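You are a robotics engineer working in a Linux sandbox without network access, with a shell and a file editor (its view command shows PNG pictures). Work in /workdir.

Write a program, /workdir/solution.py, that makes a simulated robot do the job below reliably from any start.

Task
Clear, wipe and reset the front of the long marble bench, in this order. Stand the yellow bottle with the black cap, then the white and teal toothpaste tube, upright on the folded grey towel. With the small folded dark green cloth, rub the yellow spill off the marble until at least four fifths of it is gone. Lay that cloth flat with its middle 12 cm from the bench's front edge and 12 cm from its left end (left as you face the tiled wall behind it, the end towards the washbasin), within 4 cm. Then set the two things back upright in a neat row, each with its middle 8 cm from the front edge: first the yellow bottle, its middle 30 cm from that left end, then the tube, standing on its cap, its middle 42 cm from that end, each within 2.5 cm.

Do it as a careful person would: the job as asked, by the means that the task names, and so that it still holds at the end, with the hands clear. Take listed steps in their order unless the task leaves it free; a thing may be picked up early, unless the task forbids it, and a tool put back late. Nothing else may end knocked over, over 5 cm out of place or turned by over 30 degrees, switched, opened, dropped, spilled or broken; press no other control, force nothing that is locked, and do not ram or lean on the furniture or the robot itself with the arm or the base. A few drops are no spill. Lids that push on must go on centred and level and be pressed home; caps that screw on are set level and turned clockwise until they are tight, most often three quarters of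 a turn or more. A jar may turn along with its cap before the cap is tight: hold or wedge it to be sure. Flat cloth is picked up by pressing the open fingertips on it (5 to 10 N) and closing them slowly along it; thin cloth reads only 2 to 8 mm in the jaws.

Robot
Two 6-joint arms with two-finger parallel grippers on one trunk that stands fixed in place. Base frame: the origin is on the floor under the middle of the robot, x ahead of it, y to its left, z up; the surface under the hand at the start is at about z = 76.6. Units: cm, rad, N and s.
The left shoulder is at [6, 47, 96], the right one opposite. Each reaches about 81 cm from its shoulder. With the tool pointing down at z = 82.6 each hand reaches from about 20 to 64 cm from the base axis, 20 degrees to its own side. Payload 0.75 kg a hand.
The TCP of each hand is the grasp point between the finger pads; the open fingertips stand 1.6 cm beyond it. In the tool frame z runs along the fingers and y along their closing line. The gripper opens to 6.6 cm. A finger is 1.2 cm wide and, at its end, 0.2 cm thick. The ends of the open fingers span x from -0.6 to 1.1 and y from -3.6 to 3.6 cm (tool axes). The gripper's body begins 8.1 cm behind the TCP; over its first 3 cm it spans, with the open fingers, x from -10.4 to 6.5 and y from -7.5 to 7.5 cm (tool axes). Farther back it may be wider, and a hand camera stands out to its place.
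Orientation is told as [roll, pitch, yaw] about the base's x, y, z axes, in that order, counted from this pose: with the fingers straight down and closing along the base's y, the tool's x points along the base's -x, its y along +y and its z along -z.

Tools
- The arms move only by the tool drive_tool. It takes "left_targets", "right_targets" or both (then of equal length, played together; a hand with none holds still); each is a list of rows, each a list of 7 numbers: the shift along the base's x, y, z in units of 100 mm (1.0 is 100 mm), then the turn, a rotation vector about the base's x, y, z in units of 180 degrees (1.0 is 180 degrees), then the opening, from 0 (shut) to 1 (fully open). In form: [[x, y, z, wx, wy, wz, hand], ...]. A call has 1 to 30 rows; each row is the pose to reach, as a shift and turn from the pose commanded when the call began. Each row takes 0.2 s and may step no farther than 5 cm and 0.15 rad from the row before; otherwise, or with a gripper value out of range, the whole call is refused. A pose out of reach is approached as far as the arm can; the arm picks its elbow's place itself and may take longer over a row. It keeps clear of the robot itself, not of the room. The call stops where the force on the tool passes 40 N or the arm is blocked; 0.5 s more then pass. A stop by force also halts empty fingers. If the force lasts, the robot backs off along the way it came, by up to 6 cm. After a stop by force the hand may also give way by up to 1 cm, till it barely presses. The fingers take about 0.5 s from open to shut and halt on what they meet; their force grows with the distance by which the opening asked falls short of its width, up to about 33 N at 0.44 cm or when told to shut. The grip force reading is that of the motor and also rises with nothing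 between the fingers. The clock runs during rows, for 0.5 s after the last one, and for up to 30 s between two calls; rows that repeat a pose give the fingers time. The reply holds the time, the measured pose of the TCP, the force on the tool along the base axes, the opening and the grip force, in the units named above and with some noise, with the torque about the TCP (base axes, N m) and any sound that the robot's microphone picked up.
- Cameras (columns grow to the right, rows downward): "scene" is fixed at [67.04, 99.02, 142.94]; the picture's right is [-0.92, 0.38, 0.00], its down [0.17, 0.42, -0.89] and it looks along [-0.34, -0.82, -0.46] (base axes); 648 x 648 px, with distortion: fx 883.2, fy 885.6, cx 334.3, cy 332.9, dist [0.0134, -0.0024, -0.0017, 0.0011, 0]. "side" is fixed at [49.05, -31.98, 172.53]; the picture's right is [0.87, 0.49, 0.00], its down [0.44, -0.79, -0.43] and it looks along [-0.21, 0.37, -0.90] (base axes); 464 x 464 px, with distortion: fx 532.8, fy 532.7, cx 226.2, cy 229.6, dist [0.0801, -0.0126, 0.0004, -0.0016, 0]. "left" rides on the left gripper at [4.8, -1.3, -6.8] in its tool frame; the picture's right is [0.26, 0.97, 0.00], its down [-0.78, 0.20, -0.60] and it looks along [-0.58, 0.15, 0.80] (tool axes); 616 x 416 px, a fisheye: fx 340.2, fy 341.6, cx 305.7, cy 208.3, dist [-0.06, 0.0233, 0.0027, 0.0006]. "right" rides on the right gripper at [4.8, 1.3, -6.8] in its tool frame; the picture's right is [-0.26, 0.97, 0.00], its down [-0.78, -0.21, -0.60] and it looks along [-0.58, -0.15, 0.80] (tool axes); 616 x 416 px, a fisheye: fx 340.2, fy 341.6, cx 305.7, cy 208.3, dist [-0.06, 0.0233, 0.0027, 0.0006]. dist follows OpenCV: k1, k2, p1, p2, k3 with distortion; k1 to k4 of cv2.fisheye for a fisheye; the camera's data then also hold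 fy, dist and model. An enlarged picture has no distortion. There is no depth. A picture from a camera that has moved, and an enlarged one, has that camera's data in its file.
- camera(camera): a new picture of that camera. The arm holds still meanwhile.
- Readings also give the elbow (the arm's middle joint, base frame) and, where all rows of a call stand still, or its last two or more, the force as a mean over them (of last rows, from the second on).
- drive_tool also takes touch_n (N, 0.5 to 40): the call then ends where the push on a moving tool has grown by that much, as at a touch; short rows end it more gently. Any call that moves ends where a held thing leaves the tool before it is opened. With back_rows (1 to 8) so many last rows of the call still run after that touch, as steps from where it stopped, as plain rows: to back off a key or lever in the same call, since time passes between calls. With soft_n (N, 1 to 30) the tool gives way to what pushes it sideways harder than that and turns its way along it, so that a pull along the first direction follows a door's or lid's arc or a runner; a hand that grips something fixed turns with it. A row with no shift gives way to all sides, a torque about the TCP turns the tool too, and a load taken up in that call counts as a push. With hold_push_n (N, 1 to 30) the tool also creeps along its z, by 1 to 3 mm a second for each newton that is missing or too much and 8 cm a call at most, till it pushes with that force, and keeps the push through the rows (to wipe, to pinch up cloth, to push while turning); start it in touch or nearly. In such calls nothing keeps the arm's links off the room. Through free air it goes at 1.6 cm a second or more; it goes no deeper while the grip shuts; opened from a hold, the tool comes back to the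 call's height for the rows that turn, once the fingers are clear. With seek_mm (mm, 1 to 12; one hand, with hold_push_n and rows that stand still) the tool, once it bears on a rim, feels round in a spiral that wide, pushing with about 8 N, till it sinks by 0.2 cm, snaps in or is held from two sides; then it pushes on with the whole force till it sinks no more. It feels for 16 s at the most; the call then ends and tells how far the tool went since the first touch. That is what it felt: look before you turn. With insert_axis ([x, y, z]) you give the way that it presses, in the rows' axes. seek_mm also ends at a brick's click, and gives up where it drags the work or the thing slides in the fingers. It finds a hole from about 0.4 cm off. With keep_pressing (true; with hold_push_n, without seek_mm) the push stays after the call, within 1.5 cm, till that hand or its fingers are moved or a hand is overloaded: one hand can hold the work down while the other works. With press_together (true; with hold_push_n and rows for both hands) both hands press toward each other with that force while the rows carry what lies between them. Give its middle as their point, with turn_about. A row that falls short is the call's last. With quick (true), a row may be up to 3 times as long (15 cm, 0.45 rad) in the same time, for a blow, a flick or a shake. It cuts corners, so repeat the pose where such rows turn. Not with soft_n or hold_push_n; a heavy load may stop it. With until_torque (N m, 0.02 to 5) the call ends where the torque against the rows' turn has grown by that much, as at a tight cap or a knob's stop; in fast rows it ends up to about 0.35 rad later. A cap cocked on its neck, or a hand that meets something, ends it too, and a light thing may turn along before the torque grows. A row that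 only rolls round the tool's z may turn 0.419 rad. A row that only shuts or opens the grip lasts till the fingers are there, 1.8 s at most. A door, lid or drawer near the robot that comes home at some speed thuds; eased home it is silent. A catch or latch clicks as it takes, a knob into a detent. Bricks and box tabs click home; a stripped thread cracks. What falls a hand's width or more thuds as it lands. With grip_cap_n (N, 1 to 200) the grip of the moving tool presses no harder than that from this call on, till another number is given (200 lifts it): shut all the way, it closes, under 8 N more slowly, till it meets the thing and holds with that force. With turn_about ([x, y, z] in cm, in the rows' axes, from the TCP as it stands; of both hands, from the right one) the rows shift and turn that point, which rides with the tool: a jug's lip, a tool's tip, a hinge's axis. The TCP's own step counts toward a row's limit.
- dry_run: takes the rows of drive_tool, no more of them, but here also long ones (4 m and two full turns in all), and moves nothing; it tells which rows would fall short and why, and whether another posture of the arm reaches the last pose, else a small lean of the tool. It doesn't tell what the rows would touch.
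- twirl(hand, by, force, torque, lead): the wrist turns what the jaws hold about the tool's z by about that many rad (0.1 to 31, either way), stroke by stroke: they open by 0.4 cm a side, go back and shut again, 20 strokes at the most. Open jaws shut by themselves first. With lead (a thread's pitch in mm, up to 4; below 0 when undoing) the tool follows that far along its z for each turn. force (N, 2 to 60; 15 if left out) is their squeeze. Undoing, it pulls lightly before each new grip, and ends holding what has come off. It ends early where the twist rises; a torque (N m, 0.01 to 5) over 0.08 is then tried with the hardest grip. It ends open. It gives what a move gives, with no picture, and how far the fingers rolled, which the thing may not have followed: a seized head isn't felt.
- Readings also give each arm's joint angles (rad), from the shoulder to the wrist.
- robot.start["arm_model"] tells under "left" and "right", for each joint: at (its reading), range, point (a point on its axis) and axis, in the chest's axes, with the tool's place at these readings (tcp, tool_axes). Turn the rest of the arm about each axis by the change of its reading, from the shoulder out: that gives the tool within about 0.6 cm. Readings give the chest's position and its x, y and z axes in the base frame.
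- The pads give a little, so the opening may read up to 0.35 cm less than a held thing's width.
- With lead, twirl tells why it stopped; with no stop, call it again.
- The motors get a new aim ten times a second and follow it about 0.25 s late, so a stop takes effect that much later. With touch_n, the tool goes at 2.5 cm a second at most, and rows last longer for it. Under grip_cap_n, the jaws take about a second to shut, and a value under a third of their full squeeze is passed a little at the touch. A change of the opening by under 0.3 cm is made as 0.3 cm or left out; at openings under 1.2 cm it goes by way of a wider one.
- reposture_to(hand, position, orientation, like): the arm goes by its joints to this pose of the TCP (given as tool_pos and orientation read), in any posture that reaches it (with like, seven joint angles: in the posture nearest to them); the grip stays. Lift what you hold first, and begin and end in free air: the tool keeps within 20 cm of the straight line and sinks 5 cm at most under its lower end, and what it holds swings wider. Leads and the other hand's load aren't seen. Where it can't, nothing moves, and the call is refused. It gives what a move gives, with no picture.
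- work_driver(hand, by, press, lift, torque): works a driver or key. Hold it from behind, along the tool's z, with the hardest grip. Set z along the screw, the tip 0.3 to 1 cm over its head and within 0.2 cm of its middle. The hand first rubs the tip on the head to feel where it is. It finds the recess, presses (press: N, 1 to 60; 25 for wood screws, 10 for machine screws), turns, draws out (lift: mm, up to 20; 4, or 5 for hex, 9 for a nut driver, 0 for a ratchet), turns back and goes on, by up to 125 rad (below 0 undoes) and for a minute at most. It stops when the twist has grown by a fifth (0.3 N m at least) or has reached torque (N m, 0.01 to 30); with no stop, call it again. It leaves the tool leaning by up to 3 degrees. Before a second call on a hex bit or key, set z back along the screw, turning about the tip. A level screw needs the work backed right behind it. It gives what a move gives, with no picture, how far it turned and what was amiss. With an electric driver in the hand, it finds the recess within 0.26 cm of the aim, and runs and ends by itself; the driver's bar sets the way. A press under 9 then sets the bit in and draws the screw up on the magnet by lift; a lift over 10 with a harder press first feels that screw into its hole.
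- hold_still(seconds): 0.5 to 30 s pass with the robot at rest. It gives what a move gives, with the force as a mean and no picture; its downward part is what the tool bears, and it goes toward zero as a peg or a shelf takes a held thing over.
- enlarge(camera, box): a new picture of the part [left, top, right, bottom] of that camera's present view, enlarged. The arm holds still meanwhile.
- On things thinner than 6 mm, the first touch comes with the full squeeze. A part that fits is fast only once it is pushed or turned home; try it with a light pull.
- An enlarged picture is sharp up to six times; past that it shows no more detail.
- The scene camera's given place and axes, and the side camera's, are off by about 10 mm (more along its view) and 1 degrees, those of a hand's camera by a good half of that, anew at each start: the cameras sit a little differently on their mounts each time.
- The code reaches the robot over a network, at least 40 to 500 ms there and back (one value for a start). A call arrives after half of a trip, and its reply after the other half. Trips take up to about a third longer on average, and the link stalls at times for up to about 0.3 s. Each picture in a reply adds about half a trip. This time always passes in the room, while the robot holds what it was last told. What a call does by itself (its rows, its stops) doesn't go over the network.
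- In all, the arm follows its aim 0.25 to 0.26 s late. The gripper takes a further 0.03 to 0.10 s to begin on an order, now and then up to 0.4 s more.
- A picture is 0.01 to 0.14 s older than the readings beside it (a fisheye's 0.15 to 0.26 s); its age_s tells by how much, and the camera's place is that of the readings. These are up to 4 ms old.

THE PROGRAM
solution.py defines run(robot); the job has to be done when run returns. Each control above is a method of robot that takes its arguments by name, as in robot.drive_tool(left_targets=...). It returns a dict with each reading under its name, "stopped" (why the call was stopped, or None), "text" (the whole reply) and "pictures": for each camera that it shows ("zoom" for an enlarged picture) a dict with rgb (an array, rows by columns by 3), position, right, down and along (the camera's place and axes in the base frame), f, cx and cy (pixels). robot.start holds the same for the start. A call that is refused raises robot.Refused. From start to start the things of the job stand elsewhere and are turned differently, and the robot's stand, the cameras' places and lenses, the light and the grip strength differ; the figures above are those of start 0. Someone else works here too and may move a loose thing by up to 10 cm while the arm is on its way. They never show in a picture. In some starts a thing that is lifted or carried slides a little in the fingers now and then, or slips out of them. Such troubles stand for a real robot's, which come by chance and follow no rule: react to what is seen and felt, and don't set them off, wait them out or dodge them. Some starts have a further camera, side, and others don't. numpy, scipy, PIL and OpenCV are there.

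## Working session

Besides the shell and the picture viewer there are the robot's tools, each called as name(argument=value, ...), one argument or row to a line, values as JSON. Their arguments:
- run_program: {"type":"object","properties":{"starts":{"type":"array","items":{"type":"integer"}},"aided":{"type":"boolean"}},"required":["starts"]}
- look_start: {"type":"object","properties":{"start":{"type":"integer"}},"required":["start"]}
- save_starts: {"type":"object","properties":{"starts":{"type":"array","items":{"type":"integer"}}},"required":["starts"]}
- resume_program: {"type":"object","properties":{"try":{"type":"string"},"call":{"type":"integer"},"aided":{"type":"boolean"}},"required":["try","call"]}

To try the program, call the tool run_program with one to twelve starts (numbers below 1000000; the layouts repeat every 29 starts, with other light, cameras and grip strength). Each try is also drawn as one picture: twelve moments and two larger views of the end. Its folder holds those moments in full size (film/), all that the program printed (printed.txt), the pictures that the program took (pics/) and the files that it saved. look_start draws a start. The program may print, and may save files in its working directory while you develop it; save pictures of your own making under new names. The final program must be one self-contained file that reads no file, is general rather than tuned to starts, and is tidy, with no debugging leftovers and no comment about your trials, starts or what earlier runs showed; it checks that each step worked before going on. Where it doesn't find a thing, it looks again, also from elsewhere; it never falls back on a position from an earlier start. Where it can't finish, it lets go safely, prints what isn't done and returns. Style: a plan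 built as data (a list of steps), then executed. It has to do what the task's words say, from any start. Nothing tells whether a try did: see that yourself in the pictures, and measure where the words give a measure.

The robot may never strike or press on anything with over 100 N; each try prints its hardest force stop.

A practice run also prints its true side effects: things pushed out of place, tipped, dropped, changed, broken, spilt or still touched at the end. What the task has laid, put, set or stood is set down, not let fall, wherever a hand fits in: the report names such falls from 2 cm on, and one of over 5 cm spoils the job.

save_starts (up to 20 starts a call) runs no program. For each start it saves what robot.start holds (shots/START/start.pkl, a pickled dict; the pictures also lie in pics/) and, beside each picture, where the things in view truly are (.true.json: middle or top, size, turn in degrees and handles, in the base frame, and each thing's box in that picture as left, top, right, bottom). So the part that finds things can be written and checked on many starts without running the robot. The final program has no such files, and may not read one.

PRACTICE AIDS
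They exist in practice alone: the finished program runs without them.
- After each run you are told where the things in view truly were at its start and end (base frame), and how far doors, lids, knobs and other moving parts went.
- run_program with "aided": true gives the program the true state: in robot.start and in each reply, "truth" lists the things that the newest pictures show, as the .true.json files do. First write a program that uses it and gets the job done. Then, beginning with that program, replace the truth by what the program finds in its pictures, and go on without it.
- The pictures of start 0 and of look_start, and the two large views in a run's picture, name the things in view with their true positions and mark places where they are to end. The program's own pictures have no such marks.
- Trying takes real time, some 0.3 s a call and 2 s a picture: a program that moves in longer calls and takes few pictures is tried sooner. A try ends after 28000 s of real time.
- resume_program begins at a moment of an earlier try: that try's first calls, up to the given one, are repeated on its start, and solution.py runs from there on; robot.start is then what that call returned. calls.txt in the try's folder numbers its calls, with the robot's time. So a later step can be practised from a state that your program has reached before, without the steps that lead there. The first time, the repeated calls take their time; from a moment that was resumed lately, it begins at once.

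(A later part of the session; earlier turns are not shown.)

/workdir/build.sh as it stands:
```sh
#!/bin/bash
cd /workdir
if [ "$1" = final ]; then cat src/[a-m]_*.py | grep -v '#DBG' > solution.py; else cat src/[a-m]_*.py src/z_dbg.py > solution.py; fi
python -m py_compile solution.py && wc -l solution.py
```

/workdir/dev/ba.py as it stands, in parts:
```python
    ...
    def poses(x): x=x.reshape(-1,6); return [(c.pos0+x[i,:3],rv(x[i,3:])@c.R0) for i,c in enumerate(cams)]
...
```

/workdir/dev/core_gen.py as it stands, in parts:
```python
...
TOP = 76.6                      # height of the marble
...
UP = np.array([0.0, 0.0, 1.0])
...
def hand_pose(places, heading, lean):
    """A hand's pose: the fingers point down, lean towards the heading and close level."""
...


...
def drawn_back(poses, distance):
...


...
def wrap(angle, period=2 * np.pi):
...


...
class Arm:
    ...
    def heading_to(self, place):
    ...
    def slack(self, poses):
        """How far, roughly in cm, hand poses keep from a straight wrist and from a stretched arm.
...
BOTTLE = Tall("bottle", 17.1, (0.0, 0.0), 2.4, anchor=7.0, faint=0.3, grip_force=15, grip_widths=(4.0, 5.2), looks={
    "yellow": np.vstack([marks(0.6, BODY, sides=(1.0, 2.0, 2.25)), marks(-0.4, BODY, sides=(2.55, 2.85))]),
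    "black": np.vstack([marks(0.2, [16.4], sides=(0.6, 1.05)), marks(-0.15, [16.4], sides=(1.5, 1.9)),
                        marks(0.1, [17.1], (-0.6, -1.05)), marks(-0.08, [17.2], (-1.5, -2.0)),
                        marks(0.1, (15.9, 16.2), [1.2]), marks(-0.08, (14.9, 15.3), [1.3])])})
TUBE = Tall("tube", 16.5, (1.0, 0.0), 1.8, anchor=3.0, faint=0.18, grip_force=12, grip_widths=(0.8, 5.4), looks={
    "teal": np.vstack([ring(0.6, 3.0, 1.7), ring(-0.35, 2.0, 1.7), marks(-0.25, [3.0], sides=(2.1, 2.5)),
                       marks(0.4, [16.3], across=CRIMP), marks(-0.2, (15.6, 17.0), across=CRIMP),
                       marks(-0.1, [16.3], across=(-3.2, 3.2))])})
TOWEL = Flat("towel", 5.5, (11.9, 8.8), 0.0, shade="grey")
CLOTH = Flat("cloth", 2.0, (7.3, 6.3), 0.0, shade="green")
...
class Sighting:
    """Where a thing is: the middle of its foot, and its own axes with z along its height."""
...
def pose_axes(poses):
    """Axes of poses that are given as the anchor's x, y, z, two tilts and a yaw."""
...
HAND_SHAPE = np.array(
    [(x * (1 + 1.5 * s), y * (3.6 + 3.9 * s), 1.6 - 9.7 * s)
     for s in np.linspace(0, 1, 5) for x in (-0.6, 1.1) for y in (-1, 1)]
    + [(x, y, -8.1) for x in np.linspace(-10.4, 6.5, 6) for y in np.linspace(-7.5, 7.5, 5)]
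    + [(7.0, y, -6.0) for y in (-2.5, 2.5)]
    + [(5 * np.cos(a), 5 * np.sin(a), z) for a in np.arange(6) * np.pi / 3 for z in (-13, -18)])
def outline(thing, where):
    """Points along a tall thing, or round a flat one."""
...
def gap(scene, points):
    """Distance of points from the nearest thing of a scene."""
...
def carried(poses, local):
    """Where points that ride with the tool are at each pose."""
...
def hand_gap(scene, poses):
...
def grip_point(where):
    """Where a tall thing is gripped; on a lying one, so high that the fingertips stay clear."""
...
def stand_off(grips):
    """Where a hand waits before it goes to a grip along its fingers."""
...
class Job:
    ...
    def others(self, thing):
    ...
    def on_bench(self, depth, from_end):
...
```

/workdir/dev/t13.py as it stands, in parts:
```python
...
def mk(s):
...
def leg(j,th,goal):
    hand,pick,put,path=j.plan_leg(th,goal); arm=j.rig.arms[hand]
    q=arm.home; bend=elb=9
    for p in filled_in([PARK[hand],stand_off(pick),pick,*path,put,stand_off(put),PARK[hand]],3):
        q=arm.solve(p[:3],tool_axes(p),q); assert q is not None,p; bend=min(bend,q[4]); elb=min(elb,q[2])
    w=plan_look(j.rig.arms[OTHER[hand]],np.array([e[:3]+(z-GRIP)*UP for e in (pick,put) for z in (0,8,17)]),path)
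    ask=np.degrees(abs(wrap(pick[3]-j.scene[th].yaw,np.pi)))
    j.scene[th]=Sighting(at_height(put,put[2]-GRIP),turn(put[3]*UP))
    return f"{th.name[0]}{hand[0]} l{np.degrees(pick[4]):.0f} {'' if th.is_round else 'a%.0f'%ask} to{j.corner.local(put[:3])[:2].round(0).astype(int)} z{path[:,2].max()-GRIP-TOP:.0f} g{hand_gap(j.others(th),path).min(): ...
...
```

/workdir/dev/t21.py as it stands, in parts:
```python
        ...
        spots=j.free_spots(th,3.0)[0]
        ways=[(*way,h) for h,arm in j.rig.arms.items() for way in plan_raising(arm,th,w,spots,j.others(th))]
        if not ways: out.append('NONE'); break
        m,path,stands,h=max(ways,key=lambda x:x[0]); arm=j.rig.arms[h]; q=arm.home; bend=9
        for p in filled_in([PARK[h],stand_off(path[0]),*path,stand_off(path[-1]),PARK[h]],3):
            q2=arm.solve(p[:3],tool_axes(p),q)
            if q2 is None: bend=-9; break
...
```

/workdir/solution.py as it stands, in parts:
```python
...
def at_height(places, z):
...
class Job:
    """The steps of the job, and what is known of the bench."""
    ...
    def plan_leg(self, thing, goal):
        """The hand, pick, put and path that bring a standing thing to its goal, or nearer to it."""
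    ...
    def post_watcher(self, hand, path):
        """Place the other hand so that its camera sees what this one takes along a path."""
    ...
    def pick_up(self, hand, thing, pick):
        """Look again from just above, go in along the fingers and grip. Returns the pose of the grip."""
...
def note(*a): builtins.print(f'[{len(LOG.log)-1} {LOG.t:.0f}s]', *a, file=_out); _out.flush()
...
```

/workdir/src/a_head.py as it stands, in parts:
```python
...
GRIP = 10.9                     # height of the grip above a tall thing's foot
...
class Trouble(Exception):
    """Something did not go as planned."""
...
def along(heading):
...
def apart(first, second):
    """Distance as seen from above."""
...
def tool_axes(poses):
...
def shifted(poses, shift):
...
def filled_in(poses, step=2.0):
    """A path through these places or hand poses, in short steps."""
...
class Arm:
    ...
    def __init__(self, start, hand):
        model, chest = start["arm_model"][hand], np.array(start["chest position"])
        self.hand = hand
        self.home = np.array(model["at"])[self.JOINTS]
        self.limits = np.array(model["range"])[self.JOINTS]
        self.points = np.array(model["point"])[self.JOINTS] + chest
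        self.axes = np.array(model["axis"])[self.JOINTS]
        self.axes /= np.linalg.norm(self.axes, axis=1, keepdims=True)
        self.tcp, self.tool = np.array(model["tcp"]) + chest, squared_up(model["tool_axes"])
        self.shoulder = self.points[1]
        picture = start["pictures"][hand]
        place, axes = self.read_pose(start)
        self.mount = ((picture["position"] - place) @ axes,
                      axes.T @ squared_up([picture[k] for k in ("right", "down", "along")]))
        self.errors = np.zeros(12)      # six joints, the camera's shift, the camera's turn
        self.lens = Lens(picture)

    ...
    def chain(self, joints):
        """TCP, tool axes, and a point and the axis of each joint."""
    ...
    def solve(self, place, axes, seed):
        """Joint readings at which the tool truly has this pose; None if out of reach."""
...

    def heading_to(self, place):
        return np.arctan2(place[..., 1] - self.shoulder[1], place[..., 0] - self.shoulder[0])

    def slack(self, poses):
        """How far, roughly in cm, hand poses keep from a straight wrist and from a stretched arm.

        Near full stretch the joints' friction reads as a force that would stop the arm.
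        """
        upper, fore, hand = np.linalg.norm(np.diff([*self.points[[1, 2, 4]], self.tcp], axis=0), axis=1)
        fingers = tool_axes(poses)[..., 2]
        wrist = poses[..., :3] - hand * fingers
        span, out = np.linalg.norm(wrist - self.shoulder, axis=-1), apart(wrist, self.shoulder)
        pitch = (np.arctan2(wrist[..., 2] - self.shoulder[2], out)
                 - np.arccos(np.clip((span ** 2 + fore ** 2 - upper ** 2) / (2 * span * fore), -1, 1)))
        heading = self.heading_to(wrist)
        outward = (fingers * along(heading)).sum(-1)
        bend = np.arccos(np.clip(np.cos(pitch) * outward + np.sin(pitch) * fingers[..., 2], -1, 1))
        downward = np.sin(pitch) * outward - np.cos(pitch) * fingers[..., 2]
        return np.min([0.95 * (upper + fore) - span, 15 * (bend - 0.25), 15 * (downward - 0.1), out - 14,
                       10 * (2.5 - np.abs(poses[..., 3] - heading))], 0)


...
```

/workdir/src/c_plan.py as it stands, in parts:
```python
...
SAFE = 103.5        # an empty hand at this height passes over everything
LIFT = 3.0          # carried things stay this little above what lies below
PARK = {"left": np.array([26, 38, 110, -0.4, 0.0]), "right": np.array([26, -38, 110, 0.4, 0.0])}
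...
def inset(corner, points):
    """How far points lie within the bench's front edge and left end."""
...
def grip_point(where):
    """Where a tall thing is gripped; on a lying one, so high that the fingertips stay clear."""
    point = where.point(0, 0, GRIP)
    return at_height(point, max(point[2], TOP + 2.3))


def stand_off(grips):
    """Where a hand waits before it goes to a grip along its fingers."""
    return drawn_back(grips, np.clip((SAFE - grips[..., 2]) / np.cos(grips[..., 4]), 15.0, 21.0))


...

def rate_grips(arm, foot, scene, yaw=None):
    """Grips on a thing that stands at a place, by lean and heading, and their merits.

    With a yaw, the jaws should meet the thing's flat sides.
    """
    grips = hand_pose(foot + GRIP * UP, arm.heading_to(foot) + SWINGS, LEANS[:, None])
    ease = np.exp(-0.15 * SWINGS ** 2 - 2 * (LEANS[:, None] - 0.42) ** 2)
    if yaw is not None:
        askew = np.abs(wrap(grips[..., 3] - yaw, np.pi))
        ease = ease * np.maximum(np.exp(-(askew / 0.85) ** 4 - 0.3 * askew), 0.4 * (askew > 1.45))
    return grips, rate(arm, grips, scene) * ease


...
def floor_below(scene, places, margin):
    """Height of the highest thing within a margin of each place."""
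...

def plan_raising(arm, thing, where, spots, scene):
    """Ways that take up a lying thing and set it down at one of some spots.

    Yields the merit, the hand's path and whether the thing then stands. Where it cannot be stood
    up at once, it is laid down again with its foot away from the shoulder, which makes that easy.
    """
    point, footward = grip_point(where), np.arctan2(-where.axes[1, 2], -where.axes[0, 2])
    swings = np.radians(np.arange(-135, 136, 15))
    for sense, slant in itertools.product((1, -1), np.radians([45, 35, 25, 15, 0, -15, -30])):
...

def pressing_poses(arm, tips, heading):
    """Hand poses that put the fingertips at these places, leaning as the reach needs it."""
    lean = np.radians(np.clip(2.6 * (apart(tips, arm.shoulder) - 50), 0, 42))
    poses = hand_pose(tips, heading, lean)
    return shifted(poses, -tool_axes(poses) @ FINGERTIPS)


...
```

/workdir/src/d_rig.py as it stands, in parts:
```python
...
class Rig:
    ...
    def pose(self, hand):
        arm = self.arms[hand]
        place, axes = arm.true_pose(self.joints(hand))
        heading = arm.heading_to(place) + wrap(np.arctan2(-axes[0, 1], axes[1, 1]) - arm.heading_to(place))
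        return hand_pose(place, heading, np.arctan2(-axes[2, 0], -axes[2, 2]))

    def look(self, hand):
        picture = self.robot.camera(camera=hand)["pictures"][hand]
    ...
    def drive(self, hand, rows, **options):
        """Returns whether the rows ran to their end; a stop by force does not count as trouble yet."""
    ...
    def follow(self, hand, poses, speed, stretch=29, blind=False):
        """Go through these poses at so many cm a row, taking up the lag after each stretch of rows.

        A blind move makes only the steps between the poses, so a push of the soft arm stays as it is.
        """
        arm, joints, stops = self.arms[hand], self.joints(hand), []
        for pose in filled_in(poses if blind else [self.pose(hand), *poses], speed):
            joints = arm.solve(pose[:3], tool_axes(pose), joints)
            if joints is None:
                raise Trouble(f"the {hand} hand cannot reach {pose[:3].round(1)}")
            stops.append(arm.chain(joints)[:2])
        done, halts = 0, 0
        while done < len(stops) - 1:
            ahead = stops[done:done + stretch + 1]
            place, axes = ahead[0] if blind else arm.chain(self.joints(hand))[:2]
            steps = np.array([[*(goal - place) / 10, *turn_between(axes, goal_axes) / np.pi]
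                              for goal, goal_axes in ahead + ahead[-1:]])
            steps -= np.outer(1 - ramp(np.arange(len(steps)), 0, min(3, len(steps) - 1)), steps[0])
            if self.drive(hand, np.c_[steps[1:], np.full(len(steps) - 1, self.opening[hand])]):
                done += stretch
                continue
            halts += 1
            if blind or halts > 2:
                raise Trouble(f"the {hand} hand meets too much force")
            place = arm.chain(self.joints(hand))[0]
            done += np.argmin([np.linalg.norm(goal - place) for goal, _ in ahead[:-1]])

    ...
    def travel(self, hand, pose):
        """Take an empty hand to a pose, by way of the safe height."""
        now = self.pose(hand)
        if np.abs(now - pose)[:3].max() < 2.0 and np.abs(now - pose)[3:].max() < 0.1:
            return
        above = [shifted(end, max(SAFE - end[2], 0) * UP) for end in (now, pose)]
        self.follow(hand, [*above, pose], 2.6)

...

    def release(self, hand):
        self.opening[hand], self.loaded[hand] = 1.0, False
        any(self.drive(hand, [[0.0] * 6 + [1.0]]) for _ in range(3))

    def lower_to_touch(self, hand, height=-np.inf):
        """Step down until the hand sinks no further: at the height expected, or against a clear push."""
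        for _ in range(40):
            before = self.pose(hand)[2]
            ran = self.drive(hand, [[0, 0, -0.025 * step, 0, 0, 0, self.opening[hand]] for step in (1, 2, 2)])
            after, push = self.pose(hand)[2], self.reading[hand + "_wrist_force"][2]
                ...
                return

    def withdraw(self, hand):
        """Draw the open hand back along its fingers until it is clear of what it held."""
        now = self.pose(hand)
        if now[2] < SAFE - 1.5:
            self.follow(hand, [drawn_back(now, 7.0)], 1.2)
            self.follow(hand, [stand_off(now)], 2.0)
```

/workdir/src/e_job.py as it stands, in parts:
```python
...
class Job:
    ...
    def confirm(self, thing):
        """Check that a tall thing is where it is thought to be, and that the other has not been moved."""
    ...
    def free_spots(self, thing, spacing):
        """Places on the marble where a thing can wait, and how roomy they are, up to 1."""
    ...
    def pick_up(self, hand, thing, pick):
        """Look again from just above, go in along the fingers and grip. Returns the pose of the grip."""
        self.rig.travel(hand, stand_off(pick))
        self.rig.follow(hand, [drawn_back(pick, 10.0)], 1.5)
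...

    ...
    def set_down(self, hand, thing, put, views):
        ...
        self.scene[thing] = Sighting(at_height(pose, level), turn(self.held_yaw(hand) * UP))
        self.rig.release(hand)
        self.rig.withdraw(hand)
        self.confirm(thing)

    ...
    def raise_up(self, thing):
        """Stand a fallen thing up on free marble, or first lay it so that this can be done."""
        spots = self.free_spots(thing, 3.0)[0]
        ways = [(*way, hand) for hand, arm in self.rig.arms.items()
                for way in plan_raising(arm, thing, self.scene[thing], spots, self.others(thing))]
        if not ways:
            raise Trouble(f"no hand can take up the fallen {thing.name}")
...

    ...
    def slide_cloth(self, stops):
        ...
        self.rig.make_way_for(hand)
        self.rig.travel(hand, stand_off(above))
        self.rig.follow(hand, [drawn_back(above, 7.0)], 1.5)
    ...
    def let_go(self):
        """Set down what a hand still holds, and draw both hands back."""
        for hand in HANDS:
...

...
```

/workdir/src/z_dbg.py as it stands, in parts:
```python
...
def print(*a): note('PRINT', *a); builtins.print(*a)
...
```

```bash
cd /workdir && cat > dev/t24.py <<'E'
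import sys; sys.path.insert(0,'/workdir/dev')
A=sys.argv[1:]; sys.argv=sys.argv[:1]
from t13 import *
j=mk(1); a=j.rig.arms['left']; print(np.linalg.norm(np.diff([*a.points[[1, 2, 4]], a.tcp], axis=0), axis=1), a.limits, a.shoulder)
rng=np.random.default_rng(0)
for k in range(40):
    try: j=mk(int(rng.integers(29)))
    except KeyError: continue
    th=(BOTTLE,TUBE)[k%2]; tw=j.scene[TOWEL]
    if th is TUBE: j.scene[BOTTLE]=Sighting(tw.point(5.5*rng.choice([-1,1]),0,5.5),np.eye(3))
    while True:
        yaw=rng.uniform(-np.pi,np.pi); onT=rng.random()<0.2 and th is BOTTLE
        mid=(tw.point(*rng.uniform(-3,3,2),5.5) if onT else j.on_bench(rng.uniform(4,28),rng.uniform(10,62)))+th.radius*UP
        ax=pose_axes(np.r_[0,0,0,0,np.pi/2,yaw]); w=Sighting(mid-8.5*ax[:,2],ax)
        if gap(j.others(th),outline(th,w)).min()>th.radius-0.1: break
    point, footward = grip_point(w), np.arctan2(-w.axes[1, 2], -w.axes[0, 2]); best=[]
    for h,arm in j.rig.arms.items():
      for sense in (1,-1):
        for slant in np.radians(np.arange(-45,46,15)):
            heading = arm.heading_to(point) + wrap(footward + (sense < 0) * np.pi - arm.heading_to(point))
            p=hand_pose(point,heading,sense*slant)
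            s=[float(arm.slack(q)) for q in (p,drawn_back(p,8.),stand_off(p))]; g=[float(hand_gap(j.others(th),drawn_back(p,b))) for b in (0.,4.,8.)]
            best.append((min(s[0],s[1],min(g)),h[0],sense,round(np.degrees(slant)),np.round(s,1),np.round(g,1),round(carried(p, HAND_SHAPE[4:])[:, 2].min() - TOP,1)))
    best.sort(key=lambda b:-b[0]); print(th.name[0],'T' if onT else ' ',point.round(0),'%.0f'%np.degrees(footward),'n>0.5:',sum(b[0]>0.5 for b in best),*best[0][1:])
E
python dev/t24.py
```

```text
[30.58 29.99 19.98] [[-3.05  3.05]
 [-1.82  1.22]
 [ 0.03  3.11]
 [-3.05  3.05]
 [-1.83  2.2 ]
 [-3.05  3.05]] [ 6.01 46.98 96.  ]
b T [ 37. -33.  84.] 7 n>0.5: 5 r 1 0 [ 8.9 11.9 13.4] [0.8 4.8 8.8] 8.7
t   [55. 31. 79.] -156 n>0.5: 6 l -1 -15 [ 7.9 10.2  8.2] [12.5 14.5 17.3] 2.7
b T [ 42. -19.  84.] 173 n>0.5: 7 r 1 0 [1.4 1.4 1.4] [0.8 4.8 8.8] 8.7
t   [ 29. -10.  79.] 62 n>0.5: 7 l -1 -45 [4.1 5.6 7.5] [3.  4.5 6.2] 1.6
b   [ 53. -21.  79.] 132 n>0.5: 3 r 1 15 [ 2.8  1.3 -3.4] [1.4 2.4 4.7] 2.8
t   [43. 24. 79.] 144 n>0.5: 3 l -1 0 [ 9.3 11.7  7.5] [ 8.6 12.5 13.9] 3.1
b   [48. 24. 79.] -130 n>0.5: 14 l 1 0 [7.3 7.3 3.8] [ 7.   8.1 10.2] 3.2
t   [50. 20. 79.] -167 n>0.5: 8 l -1 -15 [8.5 9.2 6.9] [11.9 14.2 16.3] 2.7
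b   [36. 25. 79.] -71 n>0.5: 5 l 1 0 [ 7.3 10.9 13.1] [ 9.7 13.4 13.7] 3.2
t   [43.  3. 79.] 69 n>0.5: 7 r 1 30 [4.7 5.4 8.3] [1.7 3.5 6.5] 2.3
b   [ 48. -22.  79.] -49 n>0.5: 11 r -1 -30 [ 5.6  4.  -1.5] [2.2 3.7 5.4] 2.4
t   [52. 26. 79.] -139 n>0.5: 10 l -1 -15 [8.9 8.6 5.4] [10.7 13.  15.9] 2.7
b   [45. 17. 79.] -130 n>0.5: 14 l -1 15 [7.7 6.4 1.9] [ 7.8  9.3 10.8] 3.0
t   [41.  6. 79.] -118 n>0.5: 0 l -1 45 [6.2 7.5 5.4] [-0.2  1.9  5.6] 0.7
b T [ 39. -29.  84.] -115 n>0.5: 7 r -1 45 [ 7.9  2.3 -8. ] [0.8 3.7 4.6] 6.3
t   [53. 26. 79.] -116 n>0.5: 14 l 1 0 [5.7 4.6 0.5] [11.5 14.6 18.2] 3.1
b   [44. 16. 79.] 65 n>0.5: 7 l -1 -30 [8.6 8.8 5.5] [3.7 5.9 9.4] 2.4
t   [37. 14. 79.] -130 n>0.5: 15 l 1 -15 [10.4 10.   4.9] [10.1 11.6 13.2] 2.9
b T [ 42. -26.  84.] -145 n>0.5: 4 r -1 0 [10.7 12.4  8. ] [0.8 4.8 8.8] 8.7
t   [54. 28. 79.] -154 n>0.5: 8 l -1 -15 [8.7 9.2 6.8] [ 6.8  8.4 10.1] 2.7
b T [ 33. -24.  84.] -110 n>0.5: 4 r -1 0 [ 9.2 12.  12.9] [0.8 4.8 8.8] 8.7
t   [ 41. -15.  79.] -1 n>0.5: 0 r -1 0 [1.2 1.2 1.2] [-0.3  0.7  3.3] 3.1
b T [ 38. -32.  84.] 118 n>0.5: 10 r -1 45 [ 9.  10.4  7.6] [0.8 3.7 6.5] 6.3
t   [ 27. -11.  79.] -97 n>0.5: 6 r -1 15 [10.7  7.8  1. ] [ 8.5 11.7 13.1] 2.9
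b   [ 33. -10.  79.] 122 n>0.5: 0 r -1 0 [5.5 5.5 5.5] [-0.2 -0.2  1. ] 3.2
t   [51. 21. 79.] 118 n>0.5: 3 l -1 -15 [7.4 9.7 8.6] [12.  14.4 16.5] 2.7
b   [31.  9. 79.] 90 n>0.5: 1 l 1 -30 [1.  1.8 3.3] [3.  5.  7.3] 2.7
t   [48. 22. 79.] -166 n>0.5: 7 l -1 0 [8.6 7.5 3.1] [3.7 5.2 8. ] 3.1
b   [ 49. -15.  79.] 47 n>0.5: 3 r 1 0 [ 3.9  2.9 -1.1] [4.  7.2 7.4] 3.2
t   [ 28. -12.  79.] 62 n>0.5: 8 r 1 -15 [11.  8.  1.] [3.  4.6 5.5] 2.9
b T [ 45. -21.  84.] -143 n>0.5: 3 r -1 0 [10.   7.9  3.3] [0.8 4.8 8.8] 8.7
t   [ 53. -17.  79.] -146 n>0.5: 3 r -1 -15 [7.5 8.6 7.6] [2.9 5.2 5. ] 2.7
b   [27.  9. 79.] -56 n>0.5: 1 l 1 15 [ 3.3  6.2 11.5] [1.3 2.3 5.3] 2.8
t   [50. 12. 79.] -126 n>0.5: 0 l 1 0 [ 1.1  0.1 -3.7] [3.4 4.8 7.8] 3.1
b T [ 38. -21.  84.] -110 n>0.5: 4 r -1 0 [10.6 12.4  8.2] [0.8 4.8 8.8] 8.7
t   [47. 22. 79.] -132 n>0.5: 14 l -1 0 [9.6 8.5 4.1] [ 7.6  9.1 11. ] 3.1
t   [45. -5. 79.] 167 n>0.5: 0 l -1 -45 [2.3 4.8 6.4] [-0.4  1.2  4.8] 1.6
b   [31.  4. 79.] -93 n>0.5: 0 r -1 -45 [-1.2 -0.5  2.6] [-1.1  0.5  1.9] 1.7
t   [28. 29. 79.] 82 n>0.5: 13 l -1 45 [11.1 12.1  5.8] [10.7 10.4 11.5] 0.7
```

```bash
cd /workdir && cat > dev/ed.py <<'E'
def sub(f,a,b):
    f='/workdir/src/'+f
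    s=open(f).read(); assert s.count(a)==1,(f,a,s.count(a)); open(f,'w').write(s.replace(a,b))
def block(f,start,end,new):
    f='/workdir/src/'+f
    s=open(f).read(); assert s.count(start)==1,(start,s.count(start)); i=s.index(start); j=s.index(end,i+1) if end else len(s); open(f,'w').write(s[:i]+new+s[j:])
E
python - <<'E'
import sys; sys.path.insert(0,'/workdir/dev')
from ed import *
sub('a_head.py','''        self.shoulder = self.points[1]
''','''        self.shoulder = self.points[1]
        self.lengths = np.linalg.norm(np.diff([*self.points[[1, 2, 4]], self.tcp], axis=0), axis=1)
        self.longest = 0.95 * self.lengths[:2].sum()        # nearer full stretch, friction reads as a force
''')
block('a_head.py','    def slack(self, poses):','        span, out =','''    def wrist(self, poses):
        return drawn_back(poses, self.lengths[2])[..., :3]

    def within_reach(self, poses):
        """Hand poses, drawn in towards the shoulder where the arm's length needs it."""
        wrist = self.wrist(poses)
        most = np.sqrt((self.longest - 0.2) ** 2 - (wrist[..., 2] - self.shoulder[2]) ** 2)
        return shifted(poses, -(apart(wrist, self.shoulder) - most).clip(0)[..., None] * along(self.heading_to(wrist)))

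    def slack(self, poses):
        """How far, roughly in cm, hand poses keep from a straight wrist and from a stretched arm."""
        (upper, fore, _), fingers, wrist = self.lengths, tool_axes(poses)[..., 2], self.wrist(poses)
''')
sub('a_head.py','np.min([0.95 * (upper + fore) - span,','np.min([self.longest - span,')
block('c_plan.py','def stand_off(grips):','def rate_grips(','''def stand_off(arm, grips):
    """Where a hand waits, high up, before it goes to a grip along its fingers."""
    eased = hand_pose(grips[..., :3], grips[..., 3], grips[..., 4].clip(-0.75, 0.75))
    return arm.within_reach(drawn_back(eased, np.clip((SAFE - eased[..., 2]) / np.cos(eased[..., 4]), 15.0, 21.0)))


def rate(arm, grips, scene):
    """The merits of grips by reach and room. A grip is usable if its merit is above 0."""
    waiting = stand_off(arm, grips)
    reach = np.min([arm.slack(poses) for poses in (grips, shifted(grips, LIFT * UP), waiting)], 0)
    merit, usable = np.zeros_like(reach), reach > 0
    way = [drawn_back(grips[usable], back) for back in (0, 4, 8)]
    room = np.min([hand_gap(scene, poses) for poses in (*way, (way[-1] + waiting[usable]) / 2)], 0)
    room = np.minimum(room, carried(way[0], HAND_SHAPE[4:])[..., 2].min(-1) - TOP - 0.7)
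    merit[usable] = np.minimum(reach[usable].clip(max=2.5) + 0.5, room.clip(max=3.5) - 0.5)
    return merit


''')
block('c_plan.py','def plan_raising(','def pressing_poses(','''def plan_raising(arm, thing, where, spots, scene, corner):
    """Ways that take up a lying thing and set it down at one of some spots.

    Yields the merit, the hand's path and whether the thing then stands.
    Where it cannot be stood up at once, it is laid down again nearer to the shoulder.
    """
    point, footward = grip_point(where), np.arctan2(-where.axes[1, 2], -where.axes[0, 2])
    headings = arm.heading_to(spots)[:, None] + np.radians(np.arange(-135, 136, 15))
    for sense, slant in itertools.product((1, -1), np.radians([30, 15, 0, -15, -30, -42])):
        heading = arm.heading_to(point) + wrap(footward + (sense < 0) * np.pi - arm.heading_to(point))
        pick = hand_pose(point, heading, sense * slant)
        pick_merit = rate(arm, pick[None], scene)[0]
        load = (outline(thing, where) - point) @ tool_axes(pick)
        for stands, height in ((True, GRIP), (False, 2.3)):
            lean = pick[4] - sense * where.tilt * stands
            if pick_merit <= 0 or abs(lean) > 1.7:
                continue
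            puts = hand_pose(spots[:, None] + height * UP, headings, lean).reshape(-1, 5)
            merits = (np.minimum(rate(arm, puts, scene), pick_merit) * (inset(corner, carried(puts, load)).min(-1) > 4)
                      * np.exp(-apart(puts, pick) / 60 - 0.5 * lean ** 2 - 0.05 * (puts[:, 3] - heading) ** 2))
            if not stands:
                merits *= 0.05 * np.exp(-np.abs(apart(puts, arm.shoulder) - 36) / 8)
            for index in np.argsort(-merits)[:min(300, (merits > 0).sum()):10]:
                floor = floor_below(scene, filled_in([point, puts[index, :3]]), 8.0).max()
                level = max(floor + height, point[2]) + LIFT
                over = filled_in([arm.within_reach(shifted(end, (level - end[2]) * UP)) for end in (pick, puts[index])])
                path = np.vstack([pick, over, puts[index]])
                room = min(hand_gap(scene, over).min(), gap(scene, carried(path[1:], load)).min() - thing.radius)
                if room > 0.8 and arm.slack(over).min() > -0.5:
                    yield merits[index], path, stands
                    break


''')
sub('d_rig.py','''        above = [shifted(end, max(SAFE - end[2], 0) * UP) for end in (now, pose)]
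''','''        above = [self.arms[hand].within_reach(shifted(end, max(SAFE - end[2], 0) * UP)) for end in (now, pose)]
''')
block('d_rig.py','    def release(self, hand):','    def lower_to_touch','''    def release(self, hand):
        self.opening[hand], self.loaded[hand] = 1.0, False
        any(self.drive(hand, [[0.0] * 6 + [1.0]]) for _ in range(3))
        self.withdraw(hand)

''')
block('d_rig.py','        if now[2] < SAFE - 1.5:',None,'''        self.follow(hand, [drawn_back(now, 7.0)], 1.2)
        self.follow(hand, [stand_off(self.arms[hand], now)], 2.0)
''')
sub('e_job.py','self.rig.travel(hand, stand_off(pick))','self.rig.travel(hand, stand_off(self.rig.arms[hand], pick))')
sub('e_job.py','self.rig.travel(hand, stand_off(above))','self.rig.travel(hand, stand_off(self.rig.arms[hand], above))')
sub('e_job.py','''        self.rig.release(hand)
        self.rig.withdraw(hand)
        self.confirm(thing)''','''        self.rig.release(hand)
        self.confirm(thing)''')
sub('e_job.py','''                self.rig.release(hand)
            self.rig.withdraw(hand)
''','''                self.rig.release(hand)
''')
sub('e_job.py','"""Set down what a hand still holds, and draw both hands back."""','"""Set down what a hand still holds, and open both."""')
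sub('e_job.py','''        spots = self.free_spots(thing, 3.0)[0]
        ways = [(*way, hand) for hand, arm in self.rig.arms.items()
                for way in plan_raising(arm, thing, self.scene[thing], spots, self.others(thing))]
''','''        spots = self.free_spots(thing, 3.0)[0]
        ways = [(*way, hand) for hand, arm in self.rig.arms.items()
                for way in plan_raising(arm, thing, self.scene[thing], spots, self.others(thing), self.corner)]
''')
E
sed -i 's/stand_off(pick)/stand_off(arm,pick)/; s/stand_off(put)/stand_off(arm,put)/' dev/t13.py
sed -i 's/stand_off(path\[0\])/stand_off(arm,path[0])/; s/stand_off(path\[-1\])/stand_off(arm,path[-1])/; s/spots,j.others(th))/spots,j.others(th),j.corner)/' dev/t21.py
./build.sh && python dev/t21.py 0 40
```

```text
1415 solution.py
b T [ 16. -69.] 7 r UP m0.02 l15>-75 b-9.00 tilt0 1s
t  [ 25. -12.] -156 l UP m0.37 l-0>90 b0.92 tilt0 1s
b T [ 12. -61.] 173 r UP m0.10 l-30>60 b1.08 tilt0 1s
t  [  7. -45.] 62 r UP m0.48 l15>-75 b0.47 tilt0 1s
b  [ 28. -61.] 132 r UP m0.28 l30>-60 b1.11 tilt0 1s
t  [ 13. -17.] 144 l UP m0.48 l-0>90 b0.65 tilt0 0s
b  [ 19. -14.] -130 l UP m0.73 l-15>75 b1.09 tilt0 1s
t  [ 25. -13.] -167 l UP m0.28 l15>-75 b1.05 tilt0 1s
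b  [  9. -15.] -71 l UP m0.65 l15>-75 b0.46 tilt0 1s
t  [ 16. -32.] 69 r UP m0.24 l30>-60 b0.56 tilt0 1s
b  [ 26. -60.] -49 r UP m0.40 l-15>75 b0.97 tilt0 2s
t  [ 27. -18.] -139 l UP m0.49 l-0>90 b1.04 tilt0 1s
b  [ 16. -22.] -130 l UP m0.74 l-15>75 b1.06 tilt0 1s
t  [ 17. -33.] -118 NONE 0s
b T [ 15. -68.] -115 r UP m0.10 l-30>60 b1.02 tilt0 1s
t  [ 24. -13.] -116 l UP m0.40 l30>-60 b1.23 tilt0 1s
b  [ 17. -23.] 65 l lay m0.07 l0>0 b0.70 l UP m0.81 l-30>60 b1.02 tilt0 2s
t  [  7. -25.] -130 l UP m0.79 l-30>60 b0.99 tilt0 1s
b T [ 12. -65.] -145 r UP m0.10 l-30>60 b0.90 tilt0 1s
t  [ 24. -11.] -154 l UP m0.29 l-15>75 b1.08 tilt0 1s
b T [  9. -63.] -110 r UP m0.10 l-30>60 b0.95 tilt0 1s
t  [ 20. -47.] -1 NONE 0s
b T [ 14. -67.] 118 r UP m0.09 l-30>60 b1.07 tilt0 1s
t  [  4. -50.] -97 r UP m0.57 l-15>75 b0.90 tilt0 1s
b  [  9. -45.] 122 NONE 0s
t  [ 27. -14.] 118 l UP m0.27 l-15>75 b0.96 tilt0 1s
b  [  8. -30.] 90 l lay m0.05 l-30>-30 b0.43 l UP m0.70 l-15>75 b0.89 tilt0 1s
t  [ 18. -20.] -166 l UP m0.49 l-0>90 b0.99 tilt0 1s
b  [ 28. -51.] 47 r UP m0.25 l15>-75 b-9.00 tilt0 1s
t  [  6. -47.] 62 r UP m0.41 l15>-75 b0.43 tilt0 1s
b T [ 15. -60.] -143 r UP m0.10 l-30>60 b-9.00 tilt0 1s
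t  [ 28. -61.] -146 r UP m0.17 l-0>90 b0.75 tilt0 1s
b  [  6. -35.] -56 NONE 0s
t  [ 21. -27.] -126 l UP m0.37 l30>-60 b1.11 tilt0 1s
b T [ 14. -65.] -110 r UP m0.11 l-30>60 b1.00 tilt0 1s
t  [ 17. -22.] -132 l UP m0.71 l-15>75 b1.08 tilt0 1s
t  [ 20. -42.] 167 NONE 0s
b  [  8. -41.] -93 NONE 0s
t  [  6. -11.] 82 l UP m0.80 l-30>60 b0.90 tilt0 1s
```

```bash
cd /workdir && python - <<'E'
import sys; sys.path.insert(0,'/workdir/dev')
from ed import *
sub('a_head.py','''    def heading_to(self, place):''','''    def solve_path(self, poses, seed):
        """Joint readings along a path of hand poses; None if any of them is out of reach."""
        path = [seed]
        for pose in poses:
            path.append(self.solve(pose[:3], tool_axes(pose), path[-1]))
            if path[-1] is None:
                return None
        return path[1:]

    def heading_to(self, place):''')
sub('d_rig.py','''        arm, joints, stops = self.arms[hand], self.joints(hand), []
        for pose in filled_in(poses if blind else [self.pose(hand), *poses], speed):
            joints = arm.solve(pose[:3], tool_axes(pose), joints)
            if joints is None:
                raise Trouble(f"the {hand} hand cannot reach {pose[:3].round(1)}")
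            stops.append(arm.chain(joints)[:2])
        done, halts = 0, 0
''','''        arm = self.arms[hand]
        path = arm.solve_path(filled_in(poses if blind else [self.pose(hand), *poses], speed), self.joints(hand))
        if path is None:
            raise Trouble(f"the {hand} hand cannot reach {poses[-1][:3].round(1)}")
        stops, done, halts = [arm.chain(joints)[:2] for joints in path], 0, 0
''')
sub('c_plan.py','''                if room > 0.8 and arm.slack(over).min() > -0.5:
''','''                whole = [PARK[arm.hand], stand_off(arm, pick), *path, stand_off(arm, path[-1]), PARK[arm.hand]]
                if room > 0.8 and arm.slack(over).min() > -0.5 and arm.solve_path(filled_in(whole, 4.0), arm.home):
''')
E
python - <<'E'
s=open('/workdir/dev/t21.py').read()
s=s.replace("        if not ways: out.append('NONE'); break","""        if not ways:
            out.append('(nocloth)'); sc={k:v for k,v in j.others(th).items() if k is not CLOTH}
            ways=[(*way,h) for h,arm in j.rig.arms.items() for way in plan_raising(arm,th,w,spots,sc,j.corner)]
        if not ways: out.append('NONE'); break""")
open('/workdir/dev/t21.py','w').write(s)
E
./build.sh && python dev/t21.py 0 40 | grep -E "NONE|b-9|nocloth|lay|[3-9]s"; python dev/t21.py 1 80 | grep -E "NONE|b-9|nocloth|lay|[3-9]s"
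```

```text
1423 solution.py
t  [ 17. -33.] -118 (nocloth) l UP m0.71 l-30>60 b0.98 tilt0 1s
b  [ 17. -23.] 65 l lay m0.07 l0>0 b0.70 l UP m0.81 l-30>60 b1.02 tilt0 2s
t  [ 20. -47.] -1 (nocloth) NONE 0s
b  [  9. -45.] 122 (nocloth) NONE 0s
b  [  8. -30.] 90 l lay m0.05 l-30>-30 b0.43 l UP m0.70 l-15>75 b0.89 tilt0 1s
b  [  6. -35.] -56 (nocloth) NONE 0s
t  [ 20. -42.] 167 (nocloth) r UP m0.19 l-0>90 b1.25 tilt0 2s
b  [  8. -41.] -93 (nocloth) NONE 0s
t  [ 19. -30.] 62 (nocloth) r UP m0.22 l30>-60 b0.66 tilt0 1s
t  [  6. -35.] 158 r UP m0.51 l15>-75 b1.11 tilt0 3s
t  [ 27. -43.] -147 r lay m0.01 l30>30 b0.48 r UP m0.33 l-0>90 b0.69 tilt0 1s
b  [  5. -33.] 41 l UP m0.38 l30>-60 b1.11 tilt0 3s
b  [ 10. -25.] 117 l lay m0.05 l15>15 b0.63 l UP m0.81 l-30>60 b1.04 tilt0 2s
b  [  8. -35.] 95 (nocloth) NONE 0s
b  [  9. -35.] -158 (nocloth) NONE 0s
t  [ 11. -37.] 60 l UP m0.31 l-0>90 b1.07 tilt0 3s
t  [ 26. -55.] 110 (nocloth) NONE 0s
t  [ 10. -47.] 14 r UP m0.76 l-30>60 b0.51 tilt0 3s
t  [ 10. -49.] -60 r UP m0.68 l-15>75 b1.10 tilt0 4s
b  [ 23. -62.] -55 (nocloth) NONE 0s
b  [ 25. -61.] 99 r lay m0.00 l-42>-42 b1.36 r UP m0.81 l-30>60 b0.64 tilt0 2s
```

```bash
cd /workdir && python - <<'E'
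import sys; sys.path.insert(0,'/workdir/dev')
from ed import *
sub('c_plan.py','''    """Where a tall thing is gripped; on a lying one, so high that the fingertips stay clear."""
    point = where.point(0, 0, GRIP)
    return at_height(point, max(point[2], TOP + 2.3))
''','''    """Where a tall thing is gripped; on one that lies and tapers, so high that the fingertips stay clear."""
    point = where.point(0, 0, GRIP)
    return at_height(point, max(np.clip(where.foot[2], point[2], point[2] + 1.1), TOP + 1.8))
''')
sub('c_plan.py','''    headings = arm.heading_to(spots)''','''    pressed = {other: Sighting(seen.foot - 2.5 * isinstance(other, Flat) * UP, seen.axes)
               for other, seen in scene.items()}        # the fingertips may touch what is soft
    headings = arm.heading_to(spots)''')
sub('c_plan.py','pick_merit = rate(arm, pick[None], scene)[0]','pick_merit = rate(arm, pick[None], pressed)[0]')
sub('c_plan.py','for stands, height in ((True, GRIP), (False, 2.3)):','for stands, height in ((True, GRIP), (False, thing.radius)):')
E
cat > src/zz_topple.py <<'E'

_rng = None
_done = set()
_carry = Job.carry
def _toppling(self, thing, goal):
    global _rng
    if _rng is None: _rng = np.random.default_rng(int(abs(LOG.start['left_tool_pos'][0]) * 100) + SEED)
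    if thing in _done: return _carry(self, thing, goal)
    _done.add(thing)
    hand, pick, put, path = self.plan_leg(thing, goal)
    self.post_watcher(hand, shifted(path, -LIFT * UP))
    pick = self.pick_up(hand, thing, pick)
    path[0, :2] = pick[:2]
    n = max(2, int(len(path) * _rng.uniform(0.1, 1.0)))
    self.rig.follow(hand, path[:n], 1.6, stretch=6)
    p = self.rig.pose(hand); p[2] -= 1.5
    d = _rng.choice([-0.4, 0.4])
    for dd in (d, -d):
        q = hand_pose(p[:3], p[3], p[4] + dd)
        if self.rig.arms[hand].slack(q) > 0: break
    self.rig.follow(hand, [q], 1.5)
    note('TOPPLE', thing.name, q, dd)
    self.rig.release(hand)
    raise Trouble('toppled for the test')
Job.carry = _toppling
SEED = 0
PLAN = PLAN[:3] + PLAN[-1:]
E
./build.sh && cat src/zz_topple.py >> solution.py && python dev/t13.py && python dev/t21.py 1 40 | grep -E "NONE|b-9|nocloth|lay|[3-9]s"
```

```text
1425 solution.py
0 5 3s 245 ; 1 5 2s 245 ; 2 5 2s 245 ; 3 5 2s 245 ; 4 5 2s 245 ; 5 5 2s 245 ; 6 4 1s 245 ; 7 5 3s 245 ; 8 5 3s 245 ; 9 5 2s 245 ; 10 4 1s 245 ; 11 5 2s 245 ; 12 5 3s 245 ; 13 5 2s 245 ; 14 5 3s 245 ; 15 5 3s 245 ; 16 5 2s 245 ; 17 5 1s 245 ; 18 5 1s 245 ; 19 5 2s 245 ; 20 5 2s 245 ; 21 5 2s 245 ; 22 no truth 'front of the bench'
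23 5 2s 245 ; 24 5 2s 245 ; 25 5 2s 245 ; 26 5 2s 245 ; 27 5 3s 245 ; 28 5 4s 245 ; t  [ 19. -30.] 62 l lay m0.00 l-30>-30 b1.15 l UP m0.51 l-30>60 b0.48 tilt0 1s
t  [  6. -35.] 158 r UP m0.49 l-15>75 b1.10 tilt0 3s
t  [ 27. -43.] -147 r lay m0.01 l30>30 b0.48 r UP m0.50 l-15>75 b0.94 tilt0 2s
b  [  5. -33.] 41 l UP m0.38 l30>-60 b1.11 tilt0 3s
```

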